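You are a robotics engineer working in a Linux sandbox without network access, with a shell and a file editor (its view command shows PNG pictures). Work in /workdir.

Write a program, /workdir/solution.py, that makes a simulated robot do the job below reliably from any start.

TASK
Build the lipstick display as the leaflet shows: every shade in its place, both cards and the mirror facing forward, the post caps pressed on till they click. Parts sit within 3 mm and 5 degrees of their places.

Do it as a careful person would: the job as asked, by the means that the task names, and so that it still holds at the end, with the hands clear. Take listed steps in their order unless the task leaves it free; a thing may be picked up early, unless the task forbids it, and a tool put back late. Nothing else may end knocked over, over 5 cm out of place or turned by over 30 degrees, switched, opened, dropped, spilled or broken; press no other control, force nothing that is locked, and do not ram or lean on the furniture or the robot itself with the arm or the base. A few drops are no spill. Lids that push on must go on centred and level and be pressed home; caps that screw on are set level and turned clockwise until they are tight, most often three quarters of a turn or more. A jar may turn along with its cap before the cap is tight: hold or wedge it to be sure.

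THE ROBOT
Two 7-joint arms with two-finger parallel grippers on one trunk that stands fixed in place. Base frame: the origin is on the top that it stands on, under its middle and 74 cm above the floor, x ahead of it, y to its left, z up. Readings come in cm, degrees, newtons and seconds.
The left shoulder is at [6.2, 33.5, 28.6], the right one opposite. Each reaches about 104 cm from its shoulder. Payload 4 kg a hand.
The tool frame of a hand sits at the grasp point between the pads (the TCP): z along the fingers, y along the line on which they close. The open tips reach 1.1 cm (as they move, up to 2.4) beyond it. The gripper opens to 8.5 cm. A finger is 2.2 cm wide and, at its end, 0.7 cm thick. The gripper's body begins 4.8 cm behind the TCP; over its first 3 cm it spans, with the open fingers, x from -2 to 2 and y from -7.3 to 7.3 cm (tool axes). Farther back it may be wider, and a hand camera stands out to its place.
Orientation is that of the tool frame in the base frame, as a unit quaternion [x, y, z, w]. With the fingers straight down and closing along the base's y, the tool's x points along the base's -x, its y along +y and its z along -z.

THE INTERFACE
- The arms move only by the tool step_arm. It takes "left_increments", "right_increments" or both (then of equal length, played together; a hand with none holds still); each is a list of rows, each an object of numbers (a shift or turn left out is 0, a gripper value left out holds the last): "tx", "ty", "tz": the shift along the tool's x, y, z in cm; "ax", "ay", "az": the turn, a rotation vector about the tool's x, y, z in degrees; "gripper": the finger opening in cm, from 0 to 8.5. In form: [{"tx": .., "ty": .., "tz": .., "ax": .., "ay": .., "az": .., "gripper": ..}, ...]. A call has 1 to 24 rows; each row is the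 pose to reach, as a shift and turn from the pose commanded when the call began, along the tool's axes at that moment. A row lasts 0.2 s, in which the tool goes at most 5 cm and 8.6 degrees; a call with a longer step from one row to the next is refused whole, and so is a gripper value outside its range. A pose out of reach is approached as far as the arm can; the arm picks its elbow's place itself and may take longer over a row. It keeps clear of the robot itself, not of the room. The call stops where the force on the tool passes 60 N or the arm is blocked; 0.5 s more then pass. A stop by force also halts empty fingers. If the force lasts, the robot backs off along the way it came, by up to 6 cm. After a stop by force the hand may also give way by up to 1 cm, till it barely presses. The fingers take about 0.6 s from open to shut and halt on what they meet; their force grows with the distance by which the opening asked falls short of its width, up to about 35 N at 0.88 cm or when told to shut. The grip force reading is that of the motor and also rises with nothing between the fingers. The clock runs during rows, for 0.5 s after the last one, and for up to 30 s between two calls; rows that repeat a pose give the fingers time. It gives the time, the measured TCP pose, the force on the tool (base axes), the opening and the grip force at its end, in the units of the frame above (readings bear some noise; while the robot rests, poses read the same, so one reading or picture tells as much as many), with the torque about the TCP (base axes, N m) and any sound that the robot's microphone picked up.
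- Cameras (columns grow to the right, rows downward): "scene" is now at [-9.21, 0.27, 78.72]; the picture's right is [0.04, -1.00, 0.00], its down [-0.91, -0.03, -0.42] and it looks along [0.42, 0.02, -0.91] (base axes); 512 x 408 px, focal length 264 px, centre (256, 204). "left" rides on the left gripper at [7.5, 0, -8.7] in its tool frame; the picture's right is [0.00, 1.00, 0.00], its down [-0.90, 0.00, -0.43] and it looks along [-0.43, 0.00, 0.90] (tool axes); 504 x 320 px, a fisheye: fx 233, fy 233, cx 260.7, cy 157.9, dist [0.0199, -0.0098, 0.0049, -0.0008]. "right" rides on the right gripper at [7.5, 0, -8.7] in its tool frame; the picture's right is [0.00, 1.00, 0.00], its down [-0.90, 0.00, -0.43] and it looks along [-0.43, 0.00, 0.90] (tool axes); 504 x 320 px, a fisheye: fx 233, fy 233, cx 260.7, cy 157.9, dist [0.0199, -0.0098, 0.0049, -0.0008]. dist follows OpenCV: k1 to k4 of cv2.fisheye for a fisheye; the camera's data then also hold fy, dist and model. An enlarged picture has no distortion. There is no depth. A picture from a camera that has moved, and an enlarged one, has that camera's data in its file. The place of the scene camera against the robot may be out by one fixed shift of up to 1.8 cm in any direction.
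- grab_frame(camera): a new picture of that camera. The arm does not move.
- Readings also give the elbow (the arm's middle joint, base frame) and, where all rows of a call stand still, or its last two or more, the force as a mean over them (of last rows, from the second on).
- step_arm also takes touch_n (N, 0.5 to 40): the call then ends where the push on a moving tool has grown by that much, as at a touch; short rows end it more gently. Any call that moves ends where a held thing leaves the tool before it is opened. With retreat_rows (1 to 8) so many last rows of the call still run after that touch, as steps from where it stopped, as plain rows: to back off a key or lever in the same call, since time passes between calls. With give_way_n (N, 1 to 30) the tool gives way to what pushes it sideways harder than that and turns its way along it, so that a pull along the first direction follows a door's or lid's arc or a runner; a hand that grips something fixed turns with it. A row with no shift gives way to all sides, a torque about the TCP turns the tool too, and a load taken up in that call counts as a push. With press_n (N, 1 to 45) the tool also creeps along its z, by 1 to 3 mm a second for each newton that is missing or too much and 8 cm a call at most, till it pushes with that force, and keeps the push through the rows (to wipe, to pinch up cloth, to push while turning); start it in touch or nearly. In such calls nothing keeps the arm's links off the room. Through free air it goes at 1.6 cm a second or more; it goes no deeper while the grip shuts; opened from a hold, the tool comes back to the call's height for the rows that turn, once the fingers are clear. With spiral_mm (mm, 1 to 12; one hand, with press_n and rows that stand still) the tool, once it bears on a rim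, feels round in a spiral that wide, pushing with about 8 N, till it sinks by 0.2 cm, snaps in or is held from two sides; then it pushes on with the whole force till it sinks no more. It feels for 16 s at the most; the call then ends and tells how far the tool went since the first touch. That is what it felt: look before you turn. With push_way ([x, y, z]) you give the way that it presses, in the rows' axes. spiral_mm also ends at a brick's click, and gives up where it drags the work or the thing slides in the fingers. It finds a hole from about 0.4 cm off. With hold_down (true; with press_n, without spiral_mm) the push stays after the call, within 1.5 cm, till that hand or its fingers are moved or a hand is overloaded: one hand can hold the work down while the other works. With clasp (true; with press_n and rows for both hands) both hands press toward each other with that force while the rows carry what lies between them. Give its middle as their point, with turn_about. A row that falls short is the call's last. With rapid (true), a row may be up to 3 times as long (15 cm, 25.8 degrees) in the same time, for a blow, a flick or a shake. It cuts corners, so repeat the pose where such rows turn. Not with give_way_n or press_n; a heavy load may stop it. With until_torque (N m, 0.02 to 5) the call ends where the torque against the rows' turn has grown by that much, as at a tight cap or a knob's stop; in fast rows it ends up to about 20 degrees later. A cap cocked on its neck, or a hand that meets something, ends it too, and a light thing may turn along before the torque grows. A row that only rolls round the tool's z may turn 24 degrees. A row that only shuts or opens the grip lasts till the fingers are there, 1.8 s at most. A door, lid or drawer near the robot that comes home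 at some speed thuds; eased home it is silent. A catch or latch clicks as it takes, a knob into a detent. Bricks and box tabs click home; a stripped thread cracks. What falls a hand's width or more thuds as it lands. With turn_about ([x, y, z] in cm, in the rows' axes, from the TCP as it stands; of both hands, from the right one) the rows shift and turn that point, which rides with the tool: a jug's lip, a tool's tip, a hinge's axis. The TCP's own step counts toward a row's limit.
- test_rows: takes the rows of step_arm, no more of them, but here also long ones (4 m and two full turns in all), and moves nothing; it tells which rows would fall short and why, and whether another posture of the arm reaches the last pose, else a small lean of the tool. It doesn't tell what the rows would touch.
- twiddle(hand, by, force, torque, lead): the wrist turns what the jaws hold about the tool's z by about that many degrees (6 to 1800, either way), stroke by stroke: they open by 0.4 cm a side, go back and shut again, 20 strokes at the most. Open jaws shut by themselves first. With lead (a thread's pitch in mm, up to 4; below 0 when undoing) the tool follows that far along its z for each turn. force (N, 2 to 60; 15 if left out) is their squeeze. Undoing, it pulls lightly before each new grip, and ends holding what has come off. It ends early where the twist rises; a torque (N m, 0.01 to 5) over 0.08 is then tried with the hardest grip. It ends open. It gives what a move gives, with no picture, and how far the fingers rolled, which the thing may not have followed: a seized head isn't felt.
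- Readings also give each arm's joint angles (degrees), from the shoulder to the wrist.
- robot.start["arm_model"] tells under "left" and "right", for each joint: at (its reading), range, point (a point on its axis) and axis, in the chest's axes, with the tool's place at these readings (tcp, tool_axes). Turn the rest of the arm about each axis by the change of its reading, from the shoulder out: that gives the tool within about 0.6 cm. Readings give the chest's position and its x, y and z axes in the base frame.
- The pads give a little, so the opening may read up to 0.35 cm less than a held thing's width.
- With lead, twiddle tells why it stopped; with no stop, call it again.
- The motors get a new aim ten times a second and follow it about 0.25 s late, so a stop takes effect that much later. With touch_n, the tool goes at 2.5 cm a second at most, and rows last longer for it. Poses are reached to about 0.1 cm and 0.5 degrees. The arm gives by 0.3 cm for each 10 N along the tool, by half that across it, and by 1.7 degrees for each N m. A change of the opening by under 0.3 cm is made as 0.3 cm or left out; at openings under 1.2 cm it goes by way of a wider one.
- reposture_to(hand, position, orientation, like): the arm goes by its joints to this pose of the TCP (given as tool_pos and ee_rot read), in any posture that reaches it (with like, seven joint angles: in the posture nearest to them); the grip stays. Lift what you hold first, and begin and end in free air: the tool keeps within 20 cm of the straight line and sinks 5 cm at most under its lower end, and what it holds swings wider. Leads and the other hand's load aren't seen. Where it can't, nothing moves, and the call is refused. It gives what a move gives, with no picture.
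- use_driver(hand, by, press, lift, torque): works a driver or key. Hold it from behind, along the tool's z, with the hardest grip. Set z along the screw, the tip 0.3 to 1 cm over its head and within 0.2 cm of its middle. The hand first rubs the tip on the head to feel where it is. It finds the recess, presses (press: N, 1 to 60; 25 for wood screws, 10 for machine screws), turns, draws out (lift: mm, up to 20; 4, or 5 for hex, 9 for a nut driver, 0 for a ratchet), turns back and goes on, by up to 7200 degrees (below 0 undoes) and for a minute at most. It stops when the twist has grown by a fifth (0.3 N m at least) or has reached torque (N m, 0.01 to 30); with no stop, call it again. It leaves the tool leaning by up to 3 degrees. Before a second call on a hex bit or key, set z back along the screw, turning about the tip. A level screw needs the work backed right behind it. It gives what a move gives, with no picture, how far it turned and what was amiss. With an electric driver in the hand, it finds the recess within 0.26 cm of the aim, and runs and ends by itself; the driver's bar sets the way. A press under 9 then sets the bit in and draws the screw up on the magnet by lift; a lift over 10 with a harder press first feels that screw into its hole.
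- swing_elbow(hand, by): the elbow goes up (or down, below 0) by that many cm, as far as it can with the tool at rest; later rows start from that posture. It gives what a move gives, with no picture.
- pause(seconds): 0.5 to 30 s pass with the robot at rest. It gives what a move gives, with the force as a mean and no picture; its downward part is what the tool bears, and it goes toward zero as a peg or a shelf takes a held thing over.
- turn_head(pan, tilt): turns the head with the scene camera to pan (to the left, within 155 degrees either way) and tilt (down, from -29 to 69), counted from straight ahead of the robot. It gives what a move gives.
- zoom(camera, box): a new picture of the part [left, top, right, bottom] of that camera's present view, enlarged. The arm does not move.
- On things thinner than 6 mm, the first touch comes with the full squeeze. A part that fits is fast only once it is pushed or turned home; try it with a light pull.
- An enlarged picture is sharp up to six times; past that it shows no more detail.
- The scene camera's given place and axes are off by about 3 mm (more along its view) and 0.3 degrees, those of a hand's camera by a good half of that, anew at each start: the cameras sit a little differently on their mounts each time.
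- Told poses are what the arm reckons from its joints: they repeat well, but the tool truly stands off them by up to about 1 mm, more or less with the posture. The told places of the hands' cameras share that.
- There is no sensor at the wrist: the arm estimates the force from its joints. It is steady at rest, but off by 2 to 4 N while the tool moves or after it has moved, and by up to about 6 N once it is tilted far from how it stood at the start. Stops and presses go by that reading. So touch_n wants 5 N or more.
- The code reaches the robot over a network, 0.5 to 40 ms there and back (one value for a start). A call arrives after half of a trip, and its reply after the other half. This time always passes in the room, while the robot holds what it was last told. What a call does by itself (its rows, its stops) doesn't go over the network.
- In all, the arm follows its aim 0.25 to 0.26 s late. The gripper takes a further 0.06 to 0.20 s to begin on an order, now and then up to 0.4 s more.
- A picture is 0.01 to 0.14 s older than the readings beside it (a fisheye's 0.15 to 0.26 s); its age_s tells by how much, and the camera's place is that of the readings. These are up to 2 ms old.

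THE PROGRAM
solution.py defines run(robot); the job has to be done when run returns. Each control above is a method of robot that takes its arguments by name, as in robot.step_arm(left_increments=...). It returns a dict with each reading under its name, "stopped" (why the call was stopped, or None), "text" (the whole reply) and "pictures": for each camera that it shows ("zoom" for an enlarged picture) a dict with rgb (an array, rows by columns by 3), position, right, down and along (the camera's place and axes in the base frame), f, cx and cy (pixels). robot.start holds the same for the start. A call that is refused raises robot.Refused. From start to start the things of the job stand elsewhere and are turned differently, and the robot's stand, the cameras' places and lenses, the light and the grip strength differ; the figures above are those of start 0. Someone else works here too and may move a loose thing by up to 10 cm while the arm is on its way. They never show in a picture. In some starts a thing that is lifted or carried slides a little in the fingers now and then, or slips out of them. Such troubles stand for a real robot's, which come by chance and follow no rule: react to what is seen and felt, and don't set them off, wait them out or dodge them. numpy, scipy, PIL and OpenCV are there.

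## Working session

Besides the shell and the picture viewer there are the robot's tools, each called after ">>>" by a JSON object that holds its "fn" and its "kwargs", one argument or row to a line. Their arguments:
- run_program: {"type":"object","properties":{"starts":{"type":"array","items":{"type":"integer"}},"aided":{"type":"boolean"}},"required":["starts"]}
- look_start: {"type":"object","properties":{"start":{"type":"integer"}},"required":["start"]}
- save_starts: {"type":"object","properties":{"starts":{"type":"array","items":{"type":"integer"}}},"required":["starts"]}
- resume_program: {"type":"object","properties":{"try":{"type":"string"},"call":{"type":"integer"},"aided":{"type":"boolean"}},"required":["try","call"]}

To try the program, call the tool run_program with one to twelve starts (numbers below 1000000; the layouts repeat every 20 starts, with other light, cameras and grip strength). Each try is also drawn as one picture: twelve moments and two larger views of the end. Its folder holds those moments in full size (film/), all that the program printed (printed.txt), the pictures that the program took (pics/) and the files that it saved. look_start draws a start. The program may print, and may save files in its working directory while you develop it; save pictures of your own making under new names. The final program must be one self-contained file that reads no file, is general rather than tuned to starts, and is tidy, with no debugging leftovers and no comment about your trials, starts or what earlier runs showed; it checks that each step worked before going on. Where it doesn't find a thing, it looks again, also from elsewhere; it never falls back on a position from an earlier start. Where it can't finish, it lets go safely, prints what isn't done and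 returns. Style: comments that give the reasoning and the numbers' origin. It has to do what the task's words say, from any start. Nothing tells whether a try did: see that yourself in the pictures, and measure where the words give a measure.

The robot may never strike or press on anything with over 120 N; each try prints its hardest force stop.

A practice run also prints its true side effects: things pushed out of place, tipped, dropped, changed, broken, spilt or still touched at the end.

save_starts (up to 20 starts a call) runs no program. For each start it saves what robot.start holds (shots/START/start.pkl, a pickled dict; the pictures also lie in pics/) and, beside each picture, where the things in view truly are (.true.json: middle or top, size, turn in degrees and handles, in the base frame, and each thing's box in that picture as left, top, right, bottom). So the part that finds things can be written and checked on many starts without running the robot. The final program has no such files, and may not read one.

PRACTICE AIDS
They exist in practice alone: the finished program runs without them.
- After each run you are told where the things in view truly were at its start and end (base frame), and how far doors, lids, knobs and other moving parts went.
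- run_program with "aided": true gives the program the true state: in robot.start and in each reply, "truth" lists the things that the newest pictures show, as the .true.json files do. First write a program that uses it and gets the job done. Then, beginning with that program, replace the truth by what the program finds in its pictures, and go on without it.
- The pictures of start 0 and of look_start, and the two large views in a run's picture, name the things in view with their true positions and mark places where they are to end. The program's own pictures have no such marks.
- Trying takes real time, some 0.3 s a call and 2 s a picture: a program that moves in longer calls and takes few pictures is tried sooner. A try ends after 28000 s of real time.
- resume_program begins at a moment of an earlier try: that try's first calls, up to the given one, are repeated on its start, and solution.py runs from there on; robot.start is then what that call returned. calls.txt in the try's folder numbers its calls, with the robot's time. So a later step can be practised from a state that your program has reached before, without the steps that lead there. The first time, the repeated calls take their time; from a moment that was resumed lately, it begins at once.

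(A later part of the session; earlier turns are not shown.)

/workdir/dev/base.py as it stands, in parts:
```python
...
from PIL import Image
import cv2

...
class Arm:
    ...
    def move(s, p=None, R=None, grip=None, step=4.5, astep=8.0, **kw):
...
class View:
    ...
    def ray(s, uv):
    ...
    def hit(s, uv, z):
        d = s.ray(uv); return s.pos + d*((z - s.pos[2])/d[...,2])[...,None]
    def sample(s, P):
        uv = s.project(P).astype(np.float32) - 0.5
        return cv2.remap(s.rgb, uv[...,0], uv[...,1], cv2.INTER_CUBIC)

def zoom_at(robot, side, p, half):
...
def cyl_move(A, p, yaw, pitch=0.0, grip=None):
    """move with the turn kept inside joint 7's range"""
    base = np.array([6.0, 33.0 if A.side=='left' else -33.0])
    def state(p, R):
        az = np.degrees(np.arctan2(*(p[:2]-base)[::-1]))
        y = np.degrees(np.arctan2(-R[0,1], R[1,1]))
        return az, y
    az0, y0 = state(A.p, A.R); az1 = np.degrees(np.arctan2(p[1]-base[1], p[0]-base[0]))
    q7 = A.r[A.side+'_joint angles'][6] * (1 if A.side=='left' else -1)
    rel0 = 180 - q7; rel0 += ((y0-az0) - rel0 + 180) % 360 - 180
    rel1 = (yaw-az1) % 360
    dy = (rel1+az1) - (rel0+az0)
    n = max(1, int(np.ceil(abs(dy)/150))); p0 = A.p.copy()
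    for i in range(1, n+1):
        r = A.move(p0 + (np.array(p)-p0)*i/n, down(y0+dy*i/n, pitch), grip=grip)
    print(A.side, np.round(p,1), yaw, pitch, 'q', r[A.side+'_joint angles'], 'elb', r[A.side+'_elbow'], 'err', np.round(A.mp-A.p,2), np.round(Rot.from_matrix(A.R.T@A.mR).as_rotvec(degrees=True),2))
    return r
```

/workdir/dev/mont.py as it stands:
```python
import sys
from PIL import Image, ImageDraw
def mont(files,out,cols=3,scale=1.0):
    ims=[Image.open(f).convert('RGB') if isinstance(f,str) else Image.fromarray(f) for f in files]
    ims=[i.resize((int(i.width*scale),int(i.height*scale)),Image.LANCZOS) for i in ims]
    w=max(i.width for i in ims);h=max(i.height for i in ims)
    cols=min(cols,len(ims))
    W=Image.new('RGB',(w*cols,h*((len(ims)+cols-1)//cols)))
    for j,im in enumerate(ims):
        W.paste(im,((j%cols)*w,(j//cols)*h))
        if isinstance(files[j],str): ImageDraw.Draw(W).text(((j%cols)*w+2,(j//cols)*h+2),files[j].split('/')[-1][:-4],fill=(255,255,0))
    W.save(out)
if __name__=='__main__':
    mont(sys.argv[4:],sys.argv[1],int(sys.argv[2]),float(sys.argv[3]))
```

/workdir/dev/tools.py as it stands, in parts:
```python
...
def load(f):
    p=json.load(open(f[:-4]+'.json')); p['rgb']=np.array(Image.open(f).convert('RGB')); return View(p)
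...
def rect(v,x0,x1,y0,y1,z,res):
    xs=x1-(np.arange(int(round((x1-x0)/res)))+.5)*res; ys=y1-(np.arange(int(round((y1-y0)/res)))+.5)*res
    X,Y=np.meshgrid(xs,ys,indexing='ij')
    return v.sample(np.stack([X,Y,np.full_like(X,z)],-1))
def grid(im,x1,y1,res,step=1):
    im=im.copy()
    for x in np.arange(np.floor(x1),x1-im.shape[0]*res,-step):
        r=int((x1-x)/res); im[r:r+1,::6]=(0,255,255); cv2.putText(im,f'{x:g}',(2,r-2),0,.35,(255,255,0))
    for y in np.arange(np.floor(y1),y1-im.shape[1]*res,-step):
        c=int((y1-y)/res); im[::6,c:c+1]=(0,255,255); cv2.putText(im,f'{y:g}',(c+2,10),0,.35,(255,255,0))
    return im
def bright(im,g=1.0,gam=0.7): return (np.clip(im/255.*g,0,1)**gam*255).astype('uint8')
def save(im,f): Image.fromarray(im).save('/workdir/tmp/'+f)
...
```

>>> {"fn": "run_program", "kwargs": {
  "starts": [0]
}}

```text
start 0: the program ran to its end; ended at 101 s after 78 calls; force stops 0; side effects: none; picture: runs/006_start0/film.png
truly, at the start (base frame, cm): grooved post middle [42.0, 40.0, 8.9], turned -90.0 degrees; grooved post middle [42.0, 34.0, 8.9], turned -90.0 degrees; header card middle [46.3, 31.5, 4.0], turned -90.0 degrees; shade strip middle [37.7, 31.5, 2.4], turned -90.0 degrees; round mirror middle [42.0, 24.5, 6.6], turned -90.0 degrees; gloss riser middle [26.3, 33.0, 2.2], turned -62.0 degrees; wand pot middle [20.1, 47.5, 3.4], turned -1.0 degrees; red tester lipstick middle [8.1, -17.9, 3.6], turned -90.0 degrees; orange tester lipstick middle [23.0, -48.4, 3.6], turned -11.0 degrees; pink tester lipstick middle [7.7, -13.1, 3.6], turned 119.0 degrees; purple tester lipstick middle [27.7, -35.3, 3.6], turned 53.0 degrees; beige tester lipstick middle [20.1, -11.9, 3.6], turned -122.0 degrees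; brown tester lipstick middle [22.9, -41.2, 3.6], turned -136.0 degrees; pink tester gloss middle [36.9, -38.8, 3.9], turned -94.0 degrees; orange tester gloss middle [41.7, -37.3, 3.9], turned -79.0 degrees; red tester gloss middle [36.6, -23.8, 3.9], turned -63.0 degrees
truly, at the end (base frame, cm): grooved post middle [42.0, 40.0, 8.9], turned -90.0 degrees; grooved post middle [42.0, 34.0, 8.9], turned -90.0 degrees; header card middle [46.3, 31.5, 4.0], turned -90.0 degrees; shade strip middle [37.7, 31.5, 2.4], turned -90.0 degrees; round mirror middle [42.0, 24.5, 6.6], turned -90.0 degrees; gloss riser middle [26.3, 33.0, 2.2], turned -62.0 degrees; wand pot middle [20.1, 47.5, 3.4], turned -1.0 degrees; red tester lipstick middle [8.1, -17.9, 3.6], turned -90.0 degrees; orange tester lipstick middle [23.0, -48.4, 3.6], turned -11.0 degrees; pink tester lipstick middle [7.7, -13.1, 3.6], turned 119.0 degrees; purple tester lipstick middle [27.7, -35.3, 3.6], turned 53.0 degrees; beige tester lipstick middle [20.1, -11.9, 3.6], turned -122.0 degrees; brown tester lipstick middle [22.9, -41.2, 3.6], turned -136.0 degrees; pink tester gloss middle [36.9, -38.8, 3.9], turned -94.0 degrees; orange tester gloss middle [41.7, -37.3, 3.9], turned -79.0 degrees; red tester gloss middle [36.6, -23.8, 3.9], turned -63.0 degrees
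.18] err [-0.02 -0.01  0.05] [-0.08  0.24  0.16]
left [42 14 28] 90 0.0 q [22.1, 15.4, -7.5, 93.7, 2.4, 71.0, 59.9] elb [16.51, 29.3, 69.21] err [0.   0.01 0.03] [ 0.16 -0.16  0.  ]
left [42 16 18] 90 30 q [40.0, 33.7, -3.2, 93.1, 24.2, 76.2, 36.2] elb [24.21, 18.39, 63.59] err [-0.03  0.06  0.03] [ 0.02 -0.25 -0.26]
left [42 14 30] 90 0.0 q [20.8, 14.6, -8.8, 91.2, 2.1, 74.2, 60.0] elb [16.01, 29.79, 69.3] err [-0.01 -0.05 -0.04] [ 0.16  0.16 -0.16]
left [20.  47.5 30. ] 120 0.0 q [-4.3, -18.1, 29.7, 120.5, 8.9, 75.6, 90.4] elb [-6.8, 32.69, 68.68] err [-0.16 -0.07 -0.04] [-0.14  0.21 -0.1 ]
left [20.  47.5 12. ] 120 0.0 q [-21.8, 6.4, 27.0, 144.9, -5.7, 29.7, 113.6] elb [10.41, 35.41, 70.41] err [-0.05 -0.04  0.04] [-0.16 -0.04 -0.1 ]
left [22 45 30] 90 0.0 q [-10.6, -16.1, 18.9, 120.3, 5.5, 75.0, 117.4] elb [-5.39, 31.49, 69.11] err [-0.11 -0.11  0.04] [-0.08 -0.08  0.  ]
left [26.3 33.  22. ] 120 0.0 q [-44.2, -9.6, -36.7, 130.7, -6.8, 57.2, 71.7] elb [0.2, 28.3, 70.0] err [-0.08 -0.05 -0.04] [-0.  -0.   0.1]
left [22 30 30] 90 0.0 q [-33.5, -23.4, -25.3, 122.5, -9.8, 78.7, 102.0] elb [-8.48, 24.19, 67.1] err [-0.05  0.    0.03] [ 0.24 -0.24  0.16]
left [20.8  3.  22. ] 90 0.0 q [-60.2, -30.6, -94.9, 111.7, -32.7, 69.2, 67.4] elb [-6.01, 14.5, 64.49] err [-0.06  0.   -0.07] [-0.08 -0.24 -0.  ]
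left [20.8  3.   8. ] 90 0.0 q [-74.8, -42.1, -113.9, 123.9, -52.6, 50.3, 83.9] elb [-2.91, 5.69, 59.4] err [-0.03 -0.04 -0.02] [-0.   -0.16 -0.08]
left [22 30 30] 90 0.0 q [-38.2, -24.1, -27.6, 122.5, -11.1, 79.4, 104.7] elb [-8.09, 22.71, 66.9] err [-0.06 -0.09 -0.  ] [-0.  0.  0.]
right [ 28 -25  30] 330 0.0 q [20.7, -9.0, 1.0, 116.0, -0.1, 73.2, 130.7] elb [0.11, -35.81, 70.1] err [0.03 0.03 0.01] [-0.02  0.36 -0.34]
right [ 30 -24  14] 330 30 q [-66.0, -33.1, -94.1, 145.0, -20.1, 18.8, 135.2] elb [-4.7, -11.99, 63.51] err [ 0.03 -0.01  0.05] [ 0.56 -0.04 -0.15]
right [ 33 -25  30] 150 0.0 q [-105.0, -51.1, -55.2, 109.0, -40.8, 102.3, 22.2] elb [13.79, -0.9, 54.6] err [0.01 0.01 0.03] [-0.08  0.14  0.27]
right [ 33 -25  15] 150 10 q [-118.5, -59.5, -77.7, 121.4, -52.4, 92.4, 31.3] elb [22.49, -0.4, 49.4] err [0.   0.03 0.04] [-0.19 -0.05  0.04]
right [ 25 -25  32] 300 0.0 q [-49.5, -23.7, -44.3, 114.7, -16.5, 83.2, 130.0] elb [-5.8, -20.29, 66.9] err [-0.03  0.07 -0.01] [ 0.06  0.1  -0.16]
right [ 25 -45  42] 300 0.0 q [-52.9, -12.0, -14.5, 95.6, -3.0, 96.2, 158.3] elb [0.19, -26.2, 69.7] err [-0.01 -0.08  0.03] [0.11 0.2  0.1 ]
```

```bash
cd /workdir; python3 dev/mont.py tmp/m.png 4 0.85 $(ls runs/006_start0/pics/*zoom*.png )
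```

```text
(no output)
```

View /workdir/tmp/m.png

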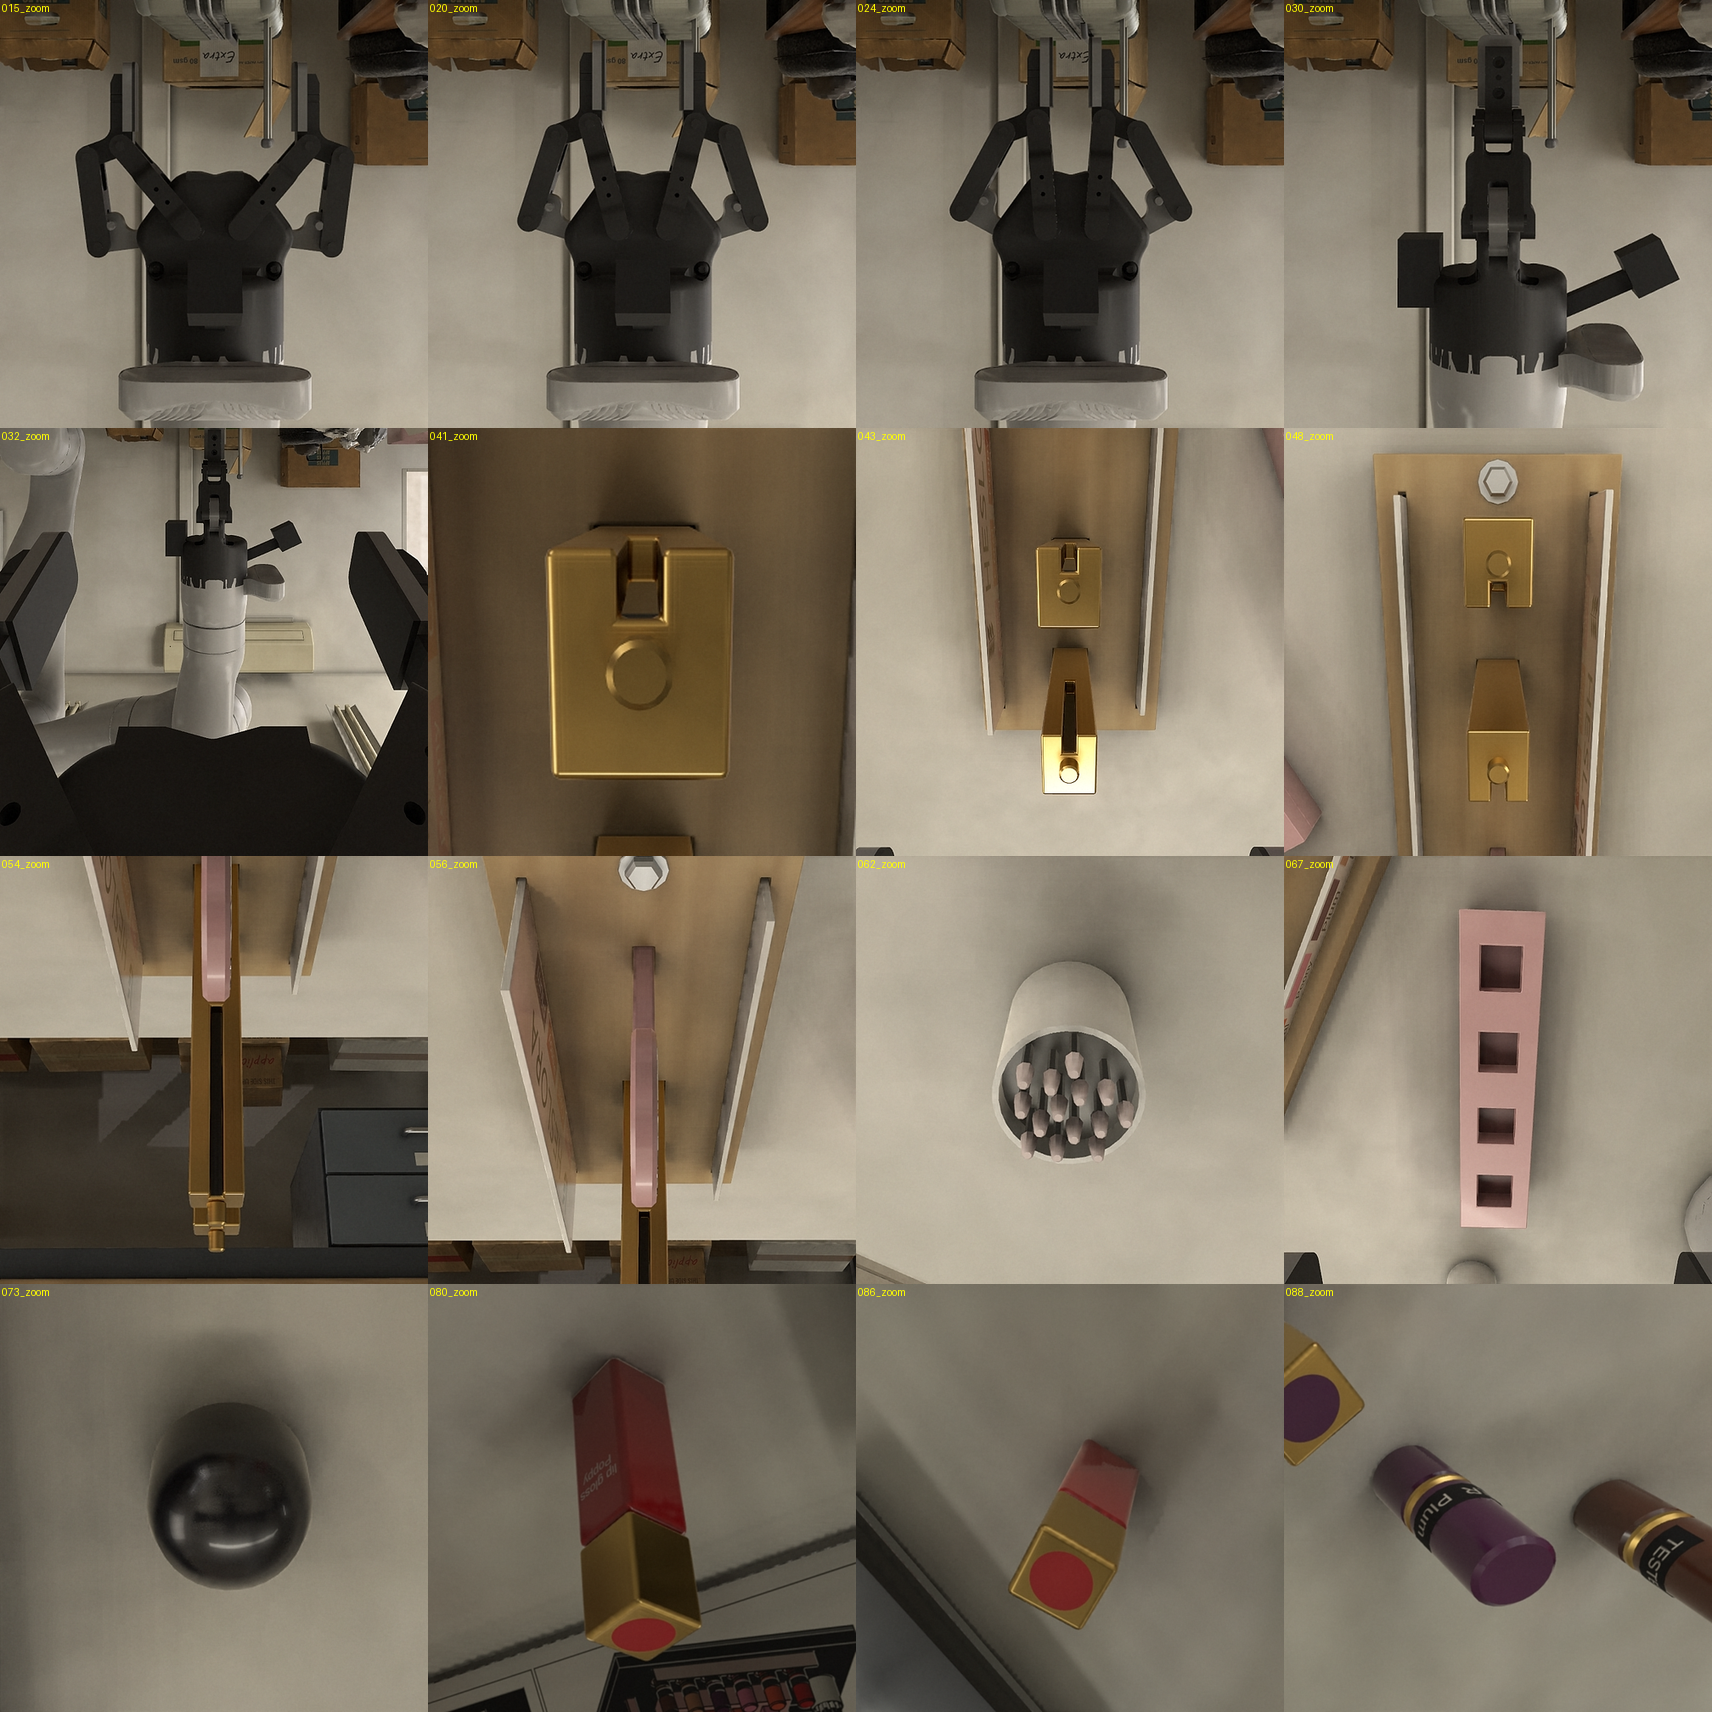

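```bash
cd /workdir; python3 -c "
from dev.tools import *
res=.04
ims=[]
for n,w in ((20,8),(24,8),(30,11)):
    v=pic(6,n)
    zs=47-(np.arange(int(20/res))+.5)*res; xs=30+w-(np.arange(int(2*w/res))+.5)*res
    Z,X=np.meshgrid(zs,xs,indexing='ij')
    im=bright(v.sample(np.stack([X,0*X-22,Z],-1)),2.0)
    ims.append(grid(im,17,w,res))
save(np.hstack(ims),'m.png')
# cap, pot, post, lipstick, riser
a=grid(bright(rect(pic(6,41),40.4,43.6,32.4,35.6,16.5,.008),1.2),43.6,35.6,.008,.5)
b=grid(bright(rect(pic(6,62),17.5,22.5,45,50,5.0,.0125),1.2),22.5,50,.0125,.5)
c=grid(bright(rect(pic(6,73),19,22.2,1.4,4.6,1.2,.008),1.2),22.2,4.6,.008,.5)
d=grid(bright(rect(pic(6,86),35,38.2,-25.4,-22.2,7.8,.008),1.2),38.2,-22.2,.008,.5)
save(np.hstack([a,b,c,d]),'m2.png')
"
```

```text
(no output)
```

View /workdir/tmp/m.png

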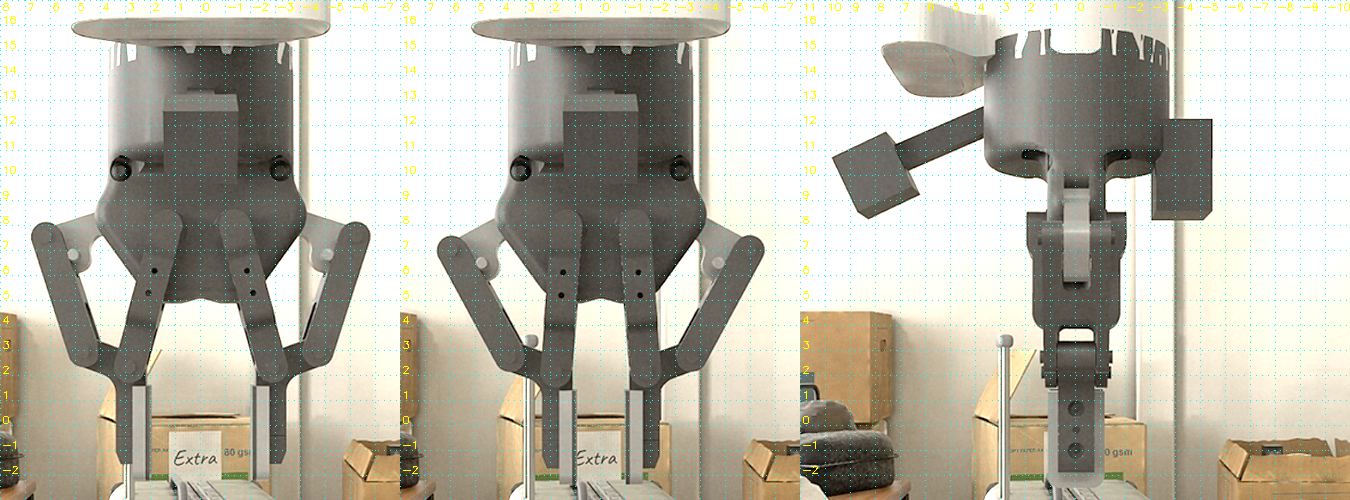

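View /workdir/tmp/m2.png

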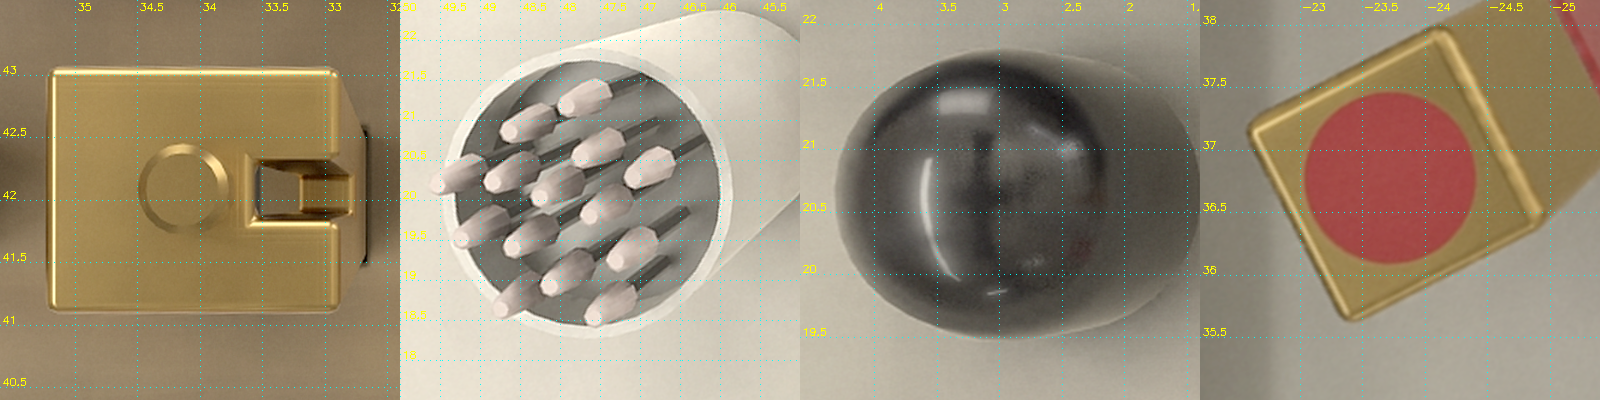

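```bash
cd /workdir; python3 -c "
from dev.tools import *
z=pic(3,1); r=pic(3,14)
# corners: bottom left, bottom right, top left, top right
for name,a,b in (('bl',(21,349),((1152-665)/1.3,120/1.3)),('br',(394,340),((866-665)/1.3,140/1.3))):
    print(name,tri([z,r],[a,b]).round(1), z.hit(np.array(a,float),0.3).round(1))
s=pic(3,0) if False else load('runs/003_start0/pics/000_scene.png')
v1=load('shots/1/pics/000_scene.png'); 
# plane sweep on leaflet: find lean
bl=z.hit(np.array((21,349.)),0.3); br=z.hit(np.array((394,340.)),0.3); u=(br-bl); W=np.linalg.norm(u); u/=W; n=np.cross([0,0,1.],u)
print(W,u,n)
for lean in (30,35,40,45,50,55,60,65,70):
    up=n*np.cos(np.radians(lean))+np.array([0,0,1.])*np.sin(np.radians(lean)); N=np.cross(u,up)
    out=[]
    for px in ((28,50),(486,38)):
        d=z.ray(np.array(px,float)); P=z.pos+d*((bl-z.pos)@N/(d@N)); out.append(P)
    print(lean,np.round(out,1).tolist(),np.linalg.norm(out[0]-out[1]).round(1))
"

```

```text
bl [44.6 -3.3 -1. ] [44.1 -3.2  0.3]
br [ 47.5 -45.3  -0.4] [ 46.9 -44.7   0.3]
41.60969855970011 [ 0.0670024  -0.99775281  0.        ] [ 0.99775281  0.0670024  -0.        ]
30 [[71.7, -2.7, 16.2], [75.2, -52.2, 16.3]] 49.6
35 [[69.4, -2.7, 17.9], [72.8, -50.7, 18.1]] 48.1
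40 [[67.2, -2.6, 19.6], [70.5, -49.2, 19.8]] 46.8
45 [[65.1, -2.5, 21.2], [68.3, -47.9, 21.4]] 45.5
50 [[63.0, -2.4, 22.8], [66.2, -46.5, 23.0]] 44.2
55 [[61.0, -2.3, 24.4], [64.0, -45.2, 24.6]] 43.0
60 [[59.0, -2.3, 26.0], [61.9, -43.9, 26.2]] 41.7
65 [[56.8, -2.2, 27.6], [59.7, -42.5, 27.8]] 40.4
70 [[54.7, -2.1, 29.3], [57.4, -41.1, 29.5]] 39.1
```

```bash
cd /workdir; sed -i 's/^    print(A.side, np.round(p,1)/    if VERB: print(A.side, np.round(p,1)/; s/^import cv2$/import cv2\nVERB=False/' dev/base.py; cat dev/base.py > solution.py; cat >> solution.py <<'EOF'

def run(robot):
    L=Arm(robot,'left'); R=Arm(robot,'right')
    for A in (L,R): A.move([A.p[0],A.p[1],36])
    cyl_move(L,[36,30,36],90); R.move([36,-40,36]); cyl_move(R,[32,-50,36],270)
    out=[]
    for y in (-4,12,28,44,60):
        cyl_move(L,[28,y,36],90); robot.swing_elbow(hand='left',by=10)
        out.append(('left',robot.grab_frame(camera='left')['pictures']['left']))
        if y==-4:
            out.append(('zoom',zoom_at(robot,'left',(View(out[-1][1]),[2,0,5]),12)))
    for y in (-52,-36,-20,-4,12):
        cyl_move(R,[28,y,36],270); robot.swing_elbow(hand='right',by=10)
        out.append(('right',robot.grab_frame(camera='right')['pictures']['right']))
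    pickle.dump(out,open('survey.pkl','wb'))
EOF
```

```text
(no output)
```

>>> {"fn": "run_program", "kwargs": {
  "starts": [0,4,5]
}}

```text
start 0: the program ran to its end; ended at 41 s after 37 calls; force stops 0; side effects: none; picture: runs/007_start0/film.png
truly, at the start (base frame, cm): grooved post middle [42.0, 40.0, 8.9], turned -90.0 degrees; grooved post middle [42.0, 34.0, 8.9], turned -90.0 degrees; header card middle [46.3, 31.5, 4.0], turned -90.0 degrees; shade strip middle [37.7, 31.5, 2.4], turned -90.0 degrees; round mirror middle [42.0, 24.5, 6.6], turned -90.0 degrees; gloss riser middle [26.3, 33.0, 2.2], turned -62.0 degrees; wand pot middle [20.1, 47.5, 3.4], turned -1.0 degrees; red tester lipstick middle [8.1, -17.9, 3.6], turned -90.0 degrees; orange tester lipstick middle [23.0, -48.4, 3.6], turned -11.0 degrees; pink tester lipstick middle [7.7, -13.1, 3.6], turned 119.0 degrees; purple tester lipstick middle [27.7, -35.3, 3.6], turned 53.0 degrees; beige tester lipstick middle [20.1, -11.9, 3.6], turned -122.0 degrees; brown tester lipstick middle [22.9, -41.2, 3.6], turned -136.0 degrees; pink tester gloss middle [36.9, -38.8, 3.9], turned -94.0 degrees; orange tester gloss middle [41.7, -37.3, 3.9], turned -79.0 degrees; red tester gloss middle [36.6, -23.8, 3.9], turned -63.0 degrees
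truly, at the end (base frame, cm): grooved post middle [42.0, 40.0, 8.9], turned -90.0 degrees; grooved post middle [42.0, 34.0, 8.9], turned -90.0 degrees; header card middle [46.3, 31.5, 4.0], turned -90.0 degrees; shade strip middle [37.7, 31.5, 2.4], turned -90.0 degrees; round mirror middle [42.0, 24.5, 6.6], turned -90.0 degrees; gloss riser middle [26.3, 33.0, 2.2], turned -62.0 degrees; wand pot middle [20.1, 47.5, 3.4], turned -1.0 degrees; red tester lipstick middle [8.1, -17.9, 3.6], turned -90.0 degrees; orange tester lipstick middle [23.0, -48.4, 3.6], turned -11.0 degrees; pink tester lipstick middle [7.7, -13.1, 3.6], turned 119.0 degrees; purple tester lipstick middle [27.7, -35.3, 3.6], turned 53.0 degrees; beige tester lipstick middle [20.1, -11.9, 3.6], turned -122.0 degrees; brown tester lipstick middle [22.9, -41.2, 3.6], turned -136.0 degrees; pink tester gloss middle [36.9, -38.8, 3.9], turned -94.0 degrees; orange tester gloss middle [41.7, -37.3, 3.9], turned -79.0 degrees; red tester gloss middle [36.6, -23.8, 3.9], turned -63.0 degrees

start 4: the program ran to its end; ended at 41 s after 37 calls; force stops 0; side effects: none; picture: runs/007_start4/film.png
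truly, at the start (base frame, cm): grooved post middle [32.0, 35.0, 8.9], turned -90.0 degrees; grooved post middle [32.0, 29.0, 8.9], turned -90.0 degrees; header card middle [36.3, 26.5, 4.0], turned -90.0 degrees; shade strip middle [27.7, 26.5, 2.4], turned -90.0 degrees; round mirror middle [32.0, 19.5, 6.6], turned -90.0 degrees; gloss riser middle [46.7, 13.2, 2.2], turned -72.0 degrees; wand pot middle [8.2, 20.6, 3.4], turned -81.0 degrees; red tester lipstick middle [23.4, -36.1, 3.6], turned -171.0 degrees; orange tester lipstick middle [23.0, -31.7, 3.6], turned -81.0 degrees; pink tester lipstick middle [11.0, -26.0, 3.6], turned 108.0 degrees; purple tester lipstick middle [26.2, -40.5, 3.6], turned 18.0 degrees; beige tester lipstick middle [-3.5, -28.3, 3.6], turned 69.0 degrees; brown tester lipstick middle [21.6, -56.5, 3.6], turned 26.0 degrees; pink tester gloss middle [18.0, -36.8, 3.9], turned -76.0 degrees; orange tester gloss middle [28.8, -48.3, 3.9], turned -121.0 degrees; red tester gloss middle [27.9, -27.7, 3.9], turned -115.0 degrees
truly, at the end (base frame, cm): grooved post middle [32.0, 35.0, 8.9], turned -90.0 degrees; grooved post middle [32.0, 29.0, 8.9], turned -90.0 degrees; header card middle [36.3, 26.5, 4.0], turned -90.0 degrees; shade strip middle [27.7, 26.5, 2.4], turned -90.0 degrees; round mirror middle [32.0, 19.5, 6.6], turned -90.0 degrees; gloss riser middle [46.7, 13.2, 2.2], turned -72.0 degrees; wand pot middle [8.2, 20.6, 3.4], turned -81.0 degrees; red tester lipstick middle [23.4, -36.1, 3.6], turned -171.0 degrees; orange tester lipstick middle [23.0, -31.7, 3.6], turned -81.0 degrees; pink tester lipstick middle [11.0, -26.0, 3.6], turned 108.0 degrees; purple tester lipstick middle [26.2, -40.5, 3.6], turned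 18.0 degrees; beige tester lipstick middle [-3.5, -28.3, 3.6], turned 69.0 degrees; pink tester gloss middle [18.0, -36.8, 3.9], turned -76.0 degrees; orange tester gloss middle [28.8, -48.3, 3.9], turned -121.0 degrees; red tester gloss middle [27.9, -27.7, 3.9], turned -115.0 degrees; purple tester gloss middle [29.3, -31.7, 3.9], turned -87.0 degrees

start 5: the program ran to its end; ended at 45 s after 37 calls; force stops 0; side effects: none; picture: runs/007_start5/film.png
truly, at the start (base frame, cm): grooved post middle [42.0, 60.0, 8.9], turned -90.0 degrees; grooved post middle [42.0, 54.0, 8.9], turned -90.0 degrees; header card middle [46.3, 51.5, 4.0], turned -90.0 degrees; shade strip middle [37.7, 51.5, 2.4], turned -90.0 degrees; round mirror middle [42.0, 44.5, 6.6], turned -90.0 degrees; gloss riser middle [18.3, 67.0, 2.2], turned 136.0 degrees; wand pot middle [27.2, 44.0, 3.4], turned 89.0 degrees; red tester lipstick middle [46.7, 26.9, 3.6], turned 51.0 degrees; orange tester lipstick middle [19.3, 24.0, 3.6], turned -165.0 degrees; pink tester lipstick middle [21.8, -14.1, 3.6], turned 5.0 degrees; purple tester lipstick middle [21.1, -0.1, 3.6], turned 21.0 degrees; beige tester lipstick middle [19.2, -29.3, 3.6], turned 44.0 degrees; brown tester lipstick middle [15.9, 19.0, 3.6], turned 107.0 degrees; pink tester gloss middle [46.2, -4.5, 3.9], turned -71.0 degrees; orange tester gloss middle [28.8, -23.8, 3.9], turned -58.0 degrees; red tester gloss middle [36.4, -8.4, 3.9], turned -107.0 degrees
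truly, at the end (base frame, cm): grooved post middle [42.0, 60.0, 8.9], turned -90.0 degrees; grooved post middle [42.0, 54.0, 8.9], turned -90.0 degrees; header card middle [46.3, 51.5, 4.0], turned -90.0 degrees; shade strip middle [37.7, 51.5, 2.4], turned -90.0 degrees; round mirror middle [42.0, 44.5, 6.6], turned -90.0 degrees; gloss riser middle [18.3, 67.0, 2.2], turned 136.0 degrees; wand pot middle [27.2, 44.0, 3.4], turned 89.0 degrees; red tester lipstick middle [46.7, 26.9, 3.6], turned 51.0 degrees; orange tester lipstick middle [19.3, 24.0, 3.6], turned -165.0 degrees; pink tester lipstick middle [21.8, -14.1, 3.6], turned 5.0 degrees; purple tester lipstick middle [21.1, -0.1, 3.6], turned 21.0 degrees; beige tester lipstick middle [19.2, -29.3, 3.6], turned 44.0 degrees; brown tester lipstick middle [15.9, 19.0, 3.6], turned 107.0 degrees; pink tester gloss middle [46.2, -4.5, 3.9], turned -71.0 degrees; orange tester gloss middle [28.8, -23.8, 3.9], turned -58.0 degrees; red tester gloss middle [36.4, -8.4, 3.9], turned -107.0 degrees
```

```bash
cd /workdir; ls runs; python3 -c "
from dev.tools import *
o=pickle.load(open(glob.glob('runs/*_start4/survey.pkl')[0],'rb'))
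mont([p['rgb'] for s,p in o if s!='zoom']+[p['rgb'][92:412] for s,p in o if s=='zoom'],'tmp/m.png',3,1)
"
```

```text
002_start1
003_start0
004_start0
005_start0
006_start0
007_start0
007_start4
007_start5
```

View /workdir/tmp/m.png

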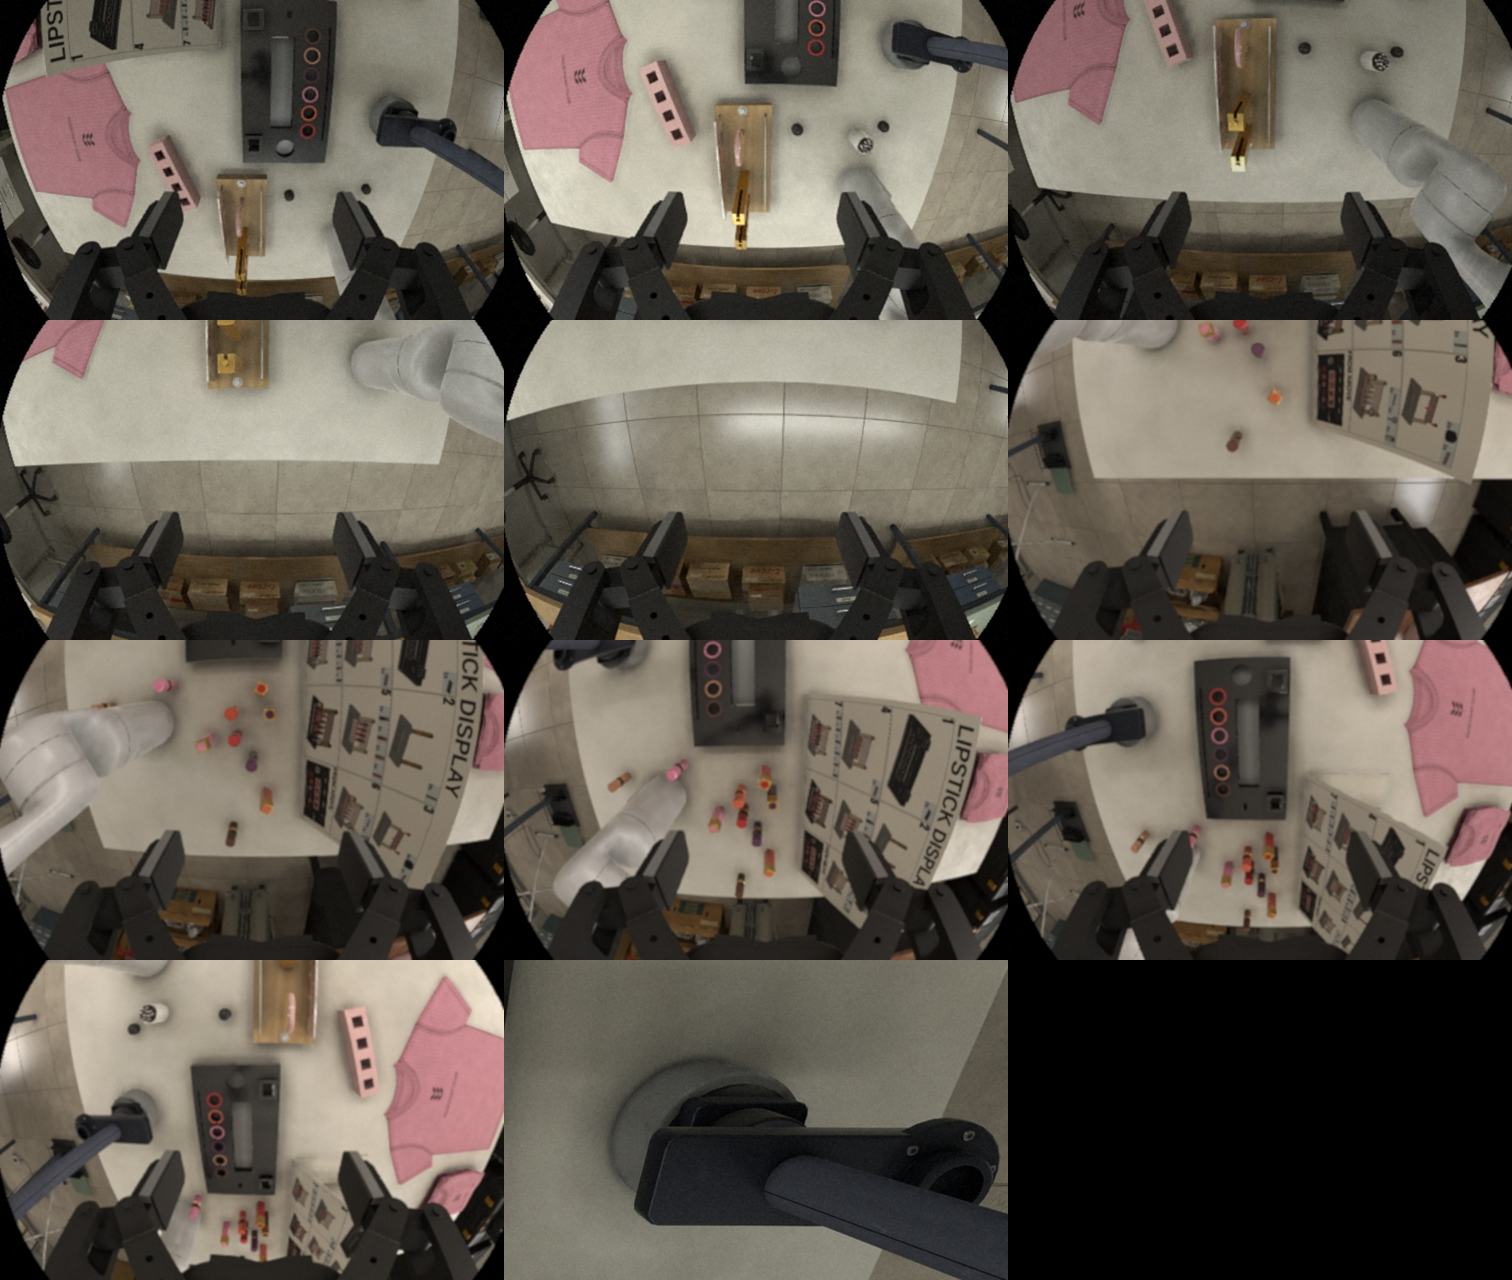

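```bash
cd /workdir; python3 -c "
from dev.tools import *
# mast from the outside camera of several starts, rectified onto the plane y=0
ims=[]
for s in (6,18):
    v=View(pickle.load(open(f'shots/{s}/start.pkl','rb'))['pictures']['scene'])
    res=.15
    zs=88-(np.arange(int(92/res))+.5)*res; xs=15-(np.arange(int(45/res))+.5)*res
    Z,X=np.meshgrid(zs,xs,indexing='ij')
    ims.append(grid(bright(v.sample(np.stack([X,0*X,Z],-1)),1.3),88,15,res,5))
v=View(pickle.load(open(f'shots/15/start.pkl','rb'))['pictures']['scene'])
ims.append(grid(bright(v.sample(np.stack([X,0*X,Z],-1)),1.3),88,15,res,5))
v=View(pickle.load(open(f'shots/1/start.pkl','rb'))['pictures']['scene'])
ims.append(grid(bright(v.sample(np.stack([X,0*X,Z],-1)),1.3),88,15,res,5))
save(np.hstack(ims),'m.png')
o=pickle.load(open('runs/007_start4/survey.pkl','rb'))
V=[View(p) for s,p in o]
z=V[1]
print('plate corner', tri([z,V[-2]],[(655-504,1130-960+92),(1146-1008,706-640)]), tri([z,V[-2]],[(650-504,1222-960+92),(1144-1008,738-640)]))
print(z.hit(np.array([611-504,1140-960+92.]),3),z.hit(np.array([705-504,1058-960+92.]),3))
"
```

```text
plate corner [-2.72265869  2.4818701  -9.58208376] [12.72986472 -0.83541543 19.14805599]
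[ 6.77120502 -0.02472986  3.        ] [ 2.02722257 -5.26037456  3.        ]
```

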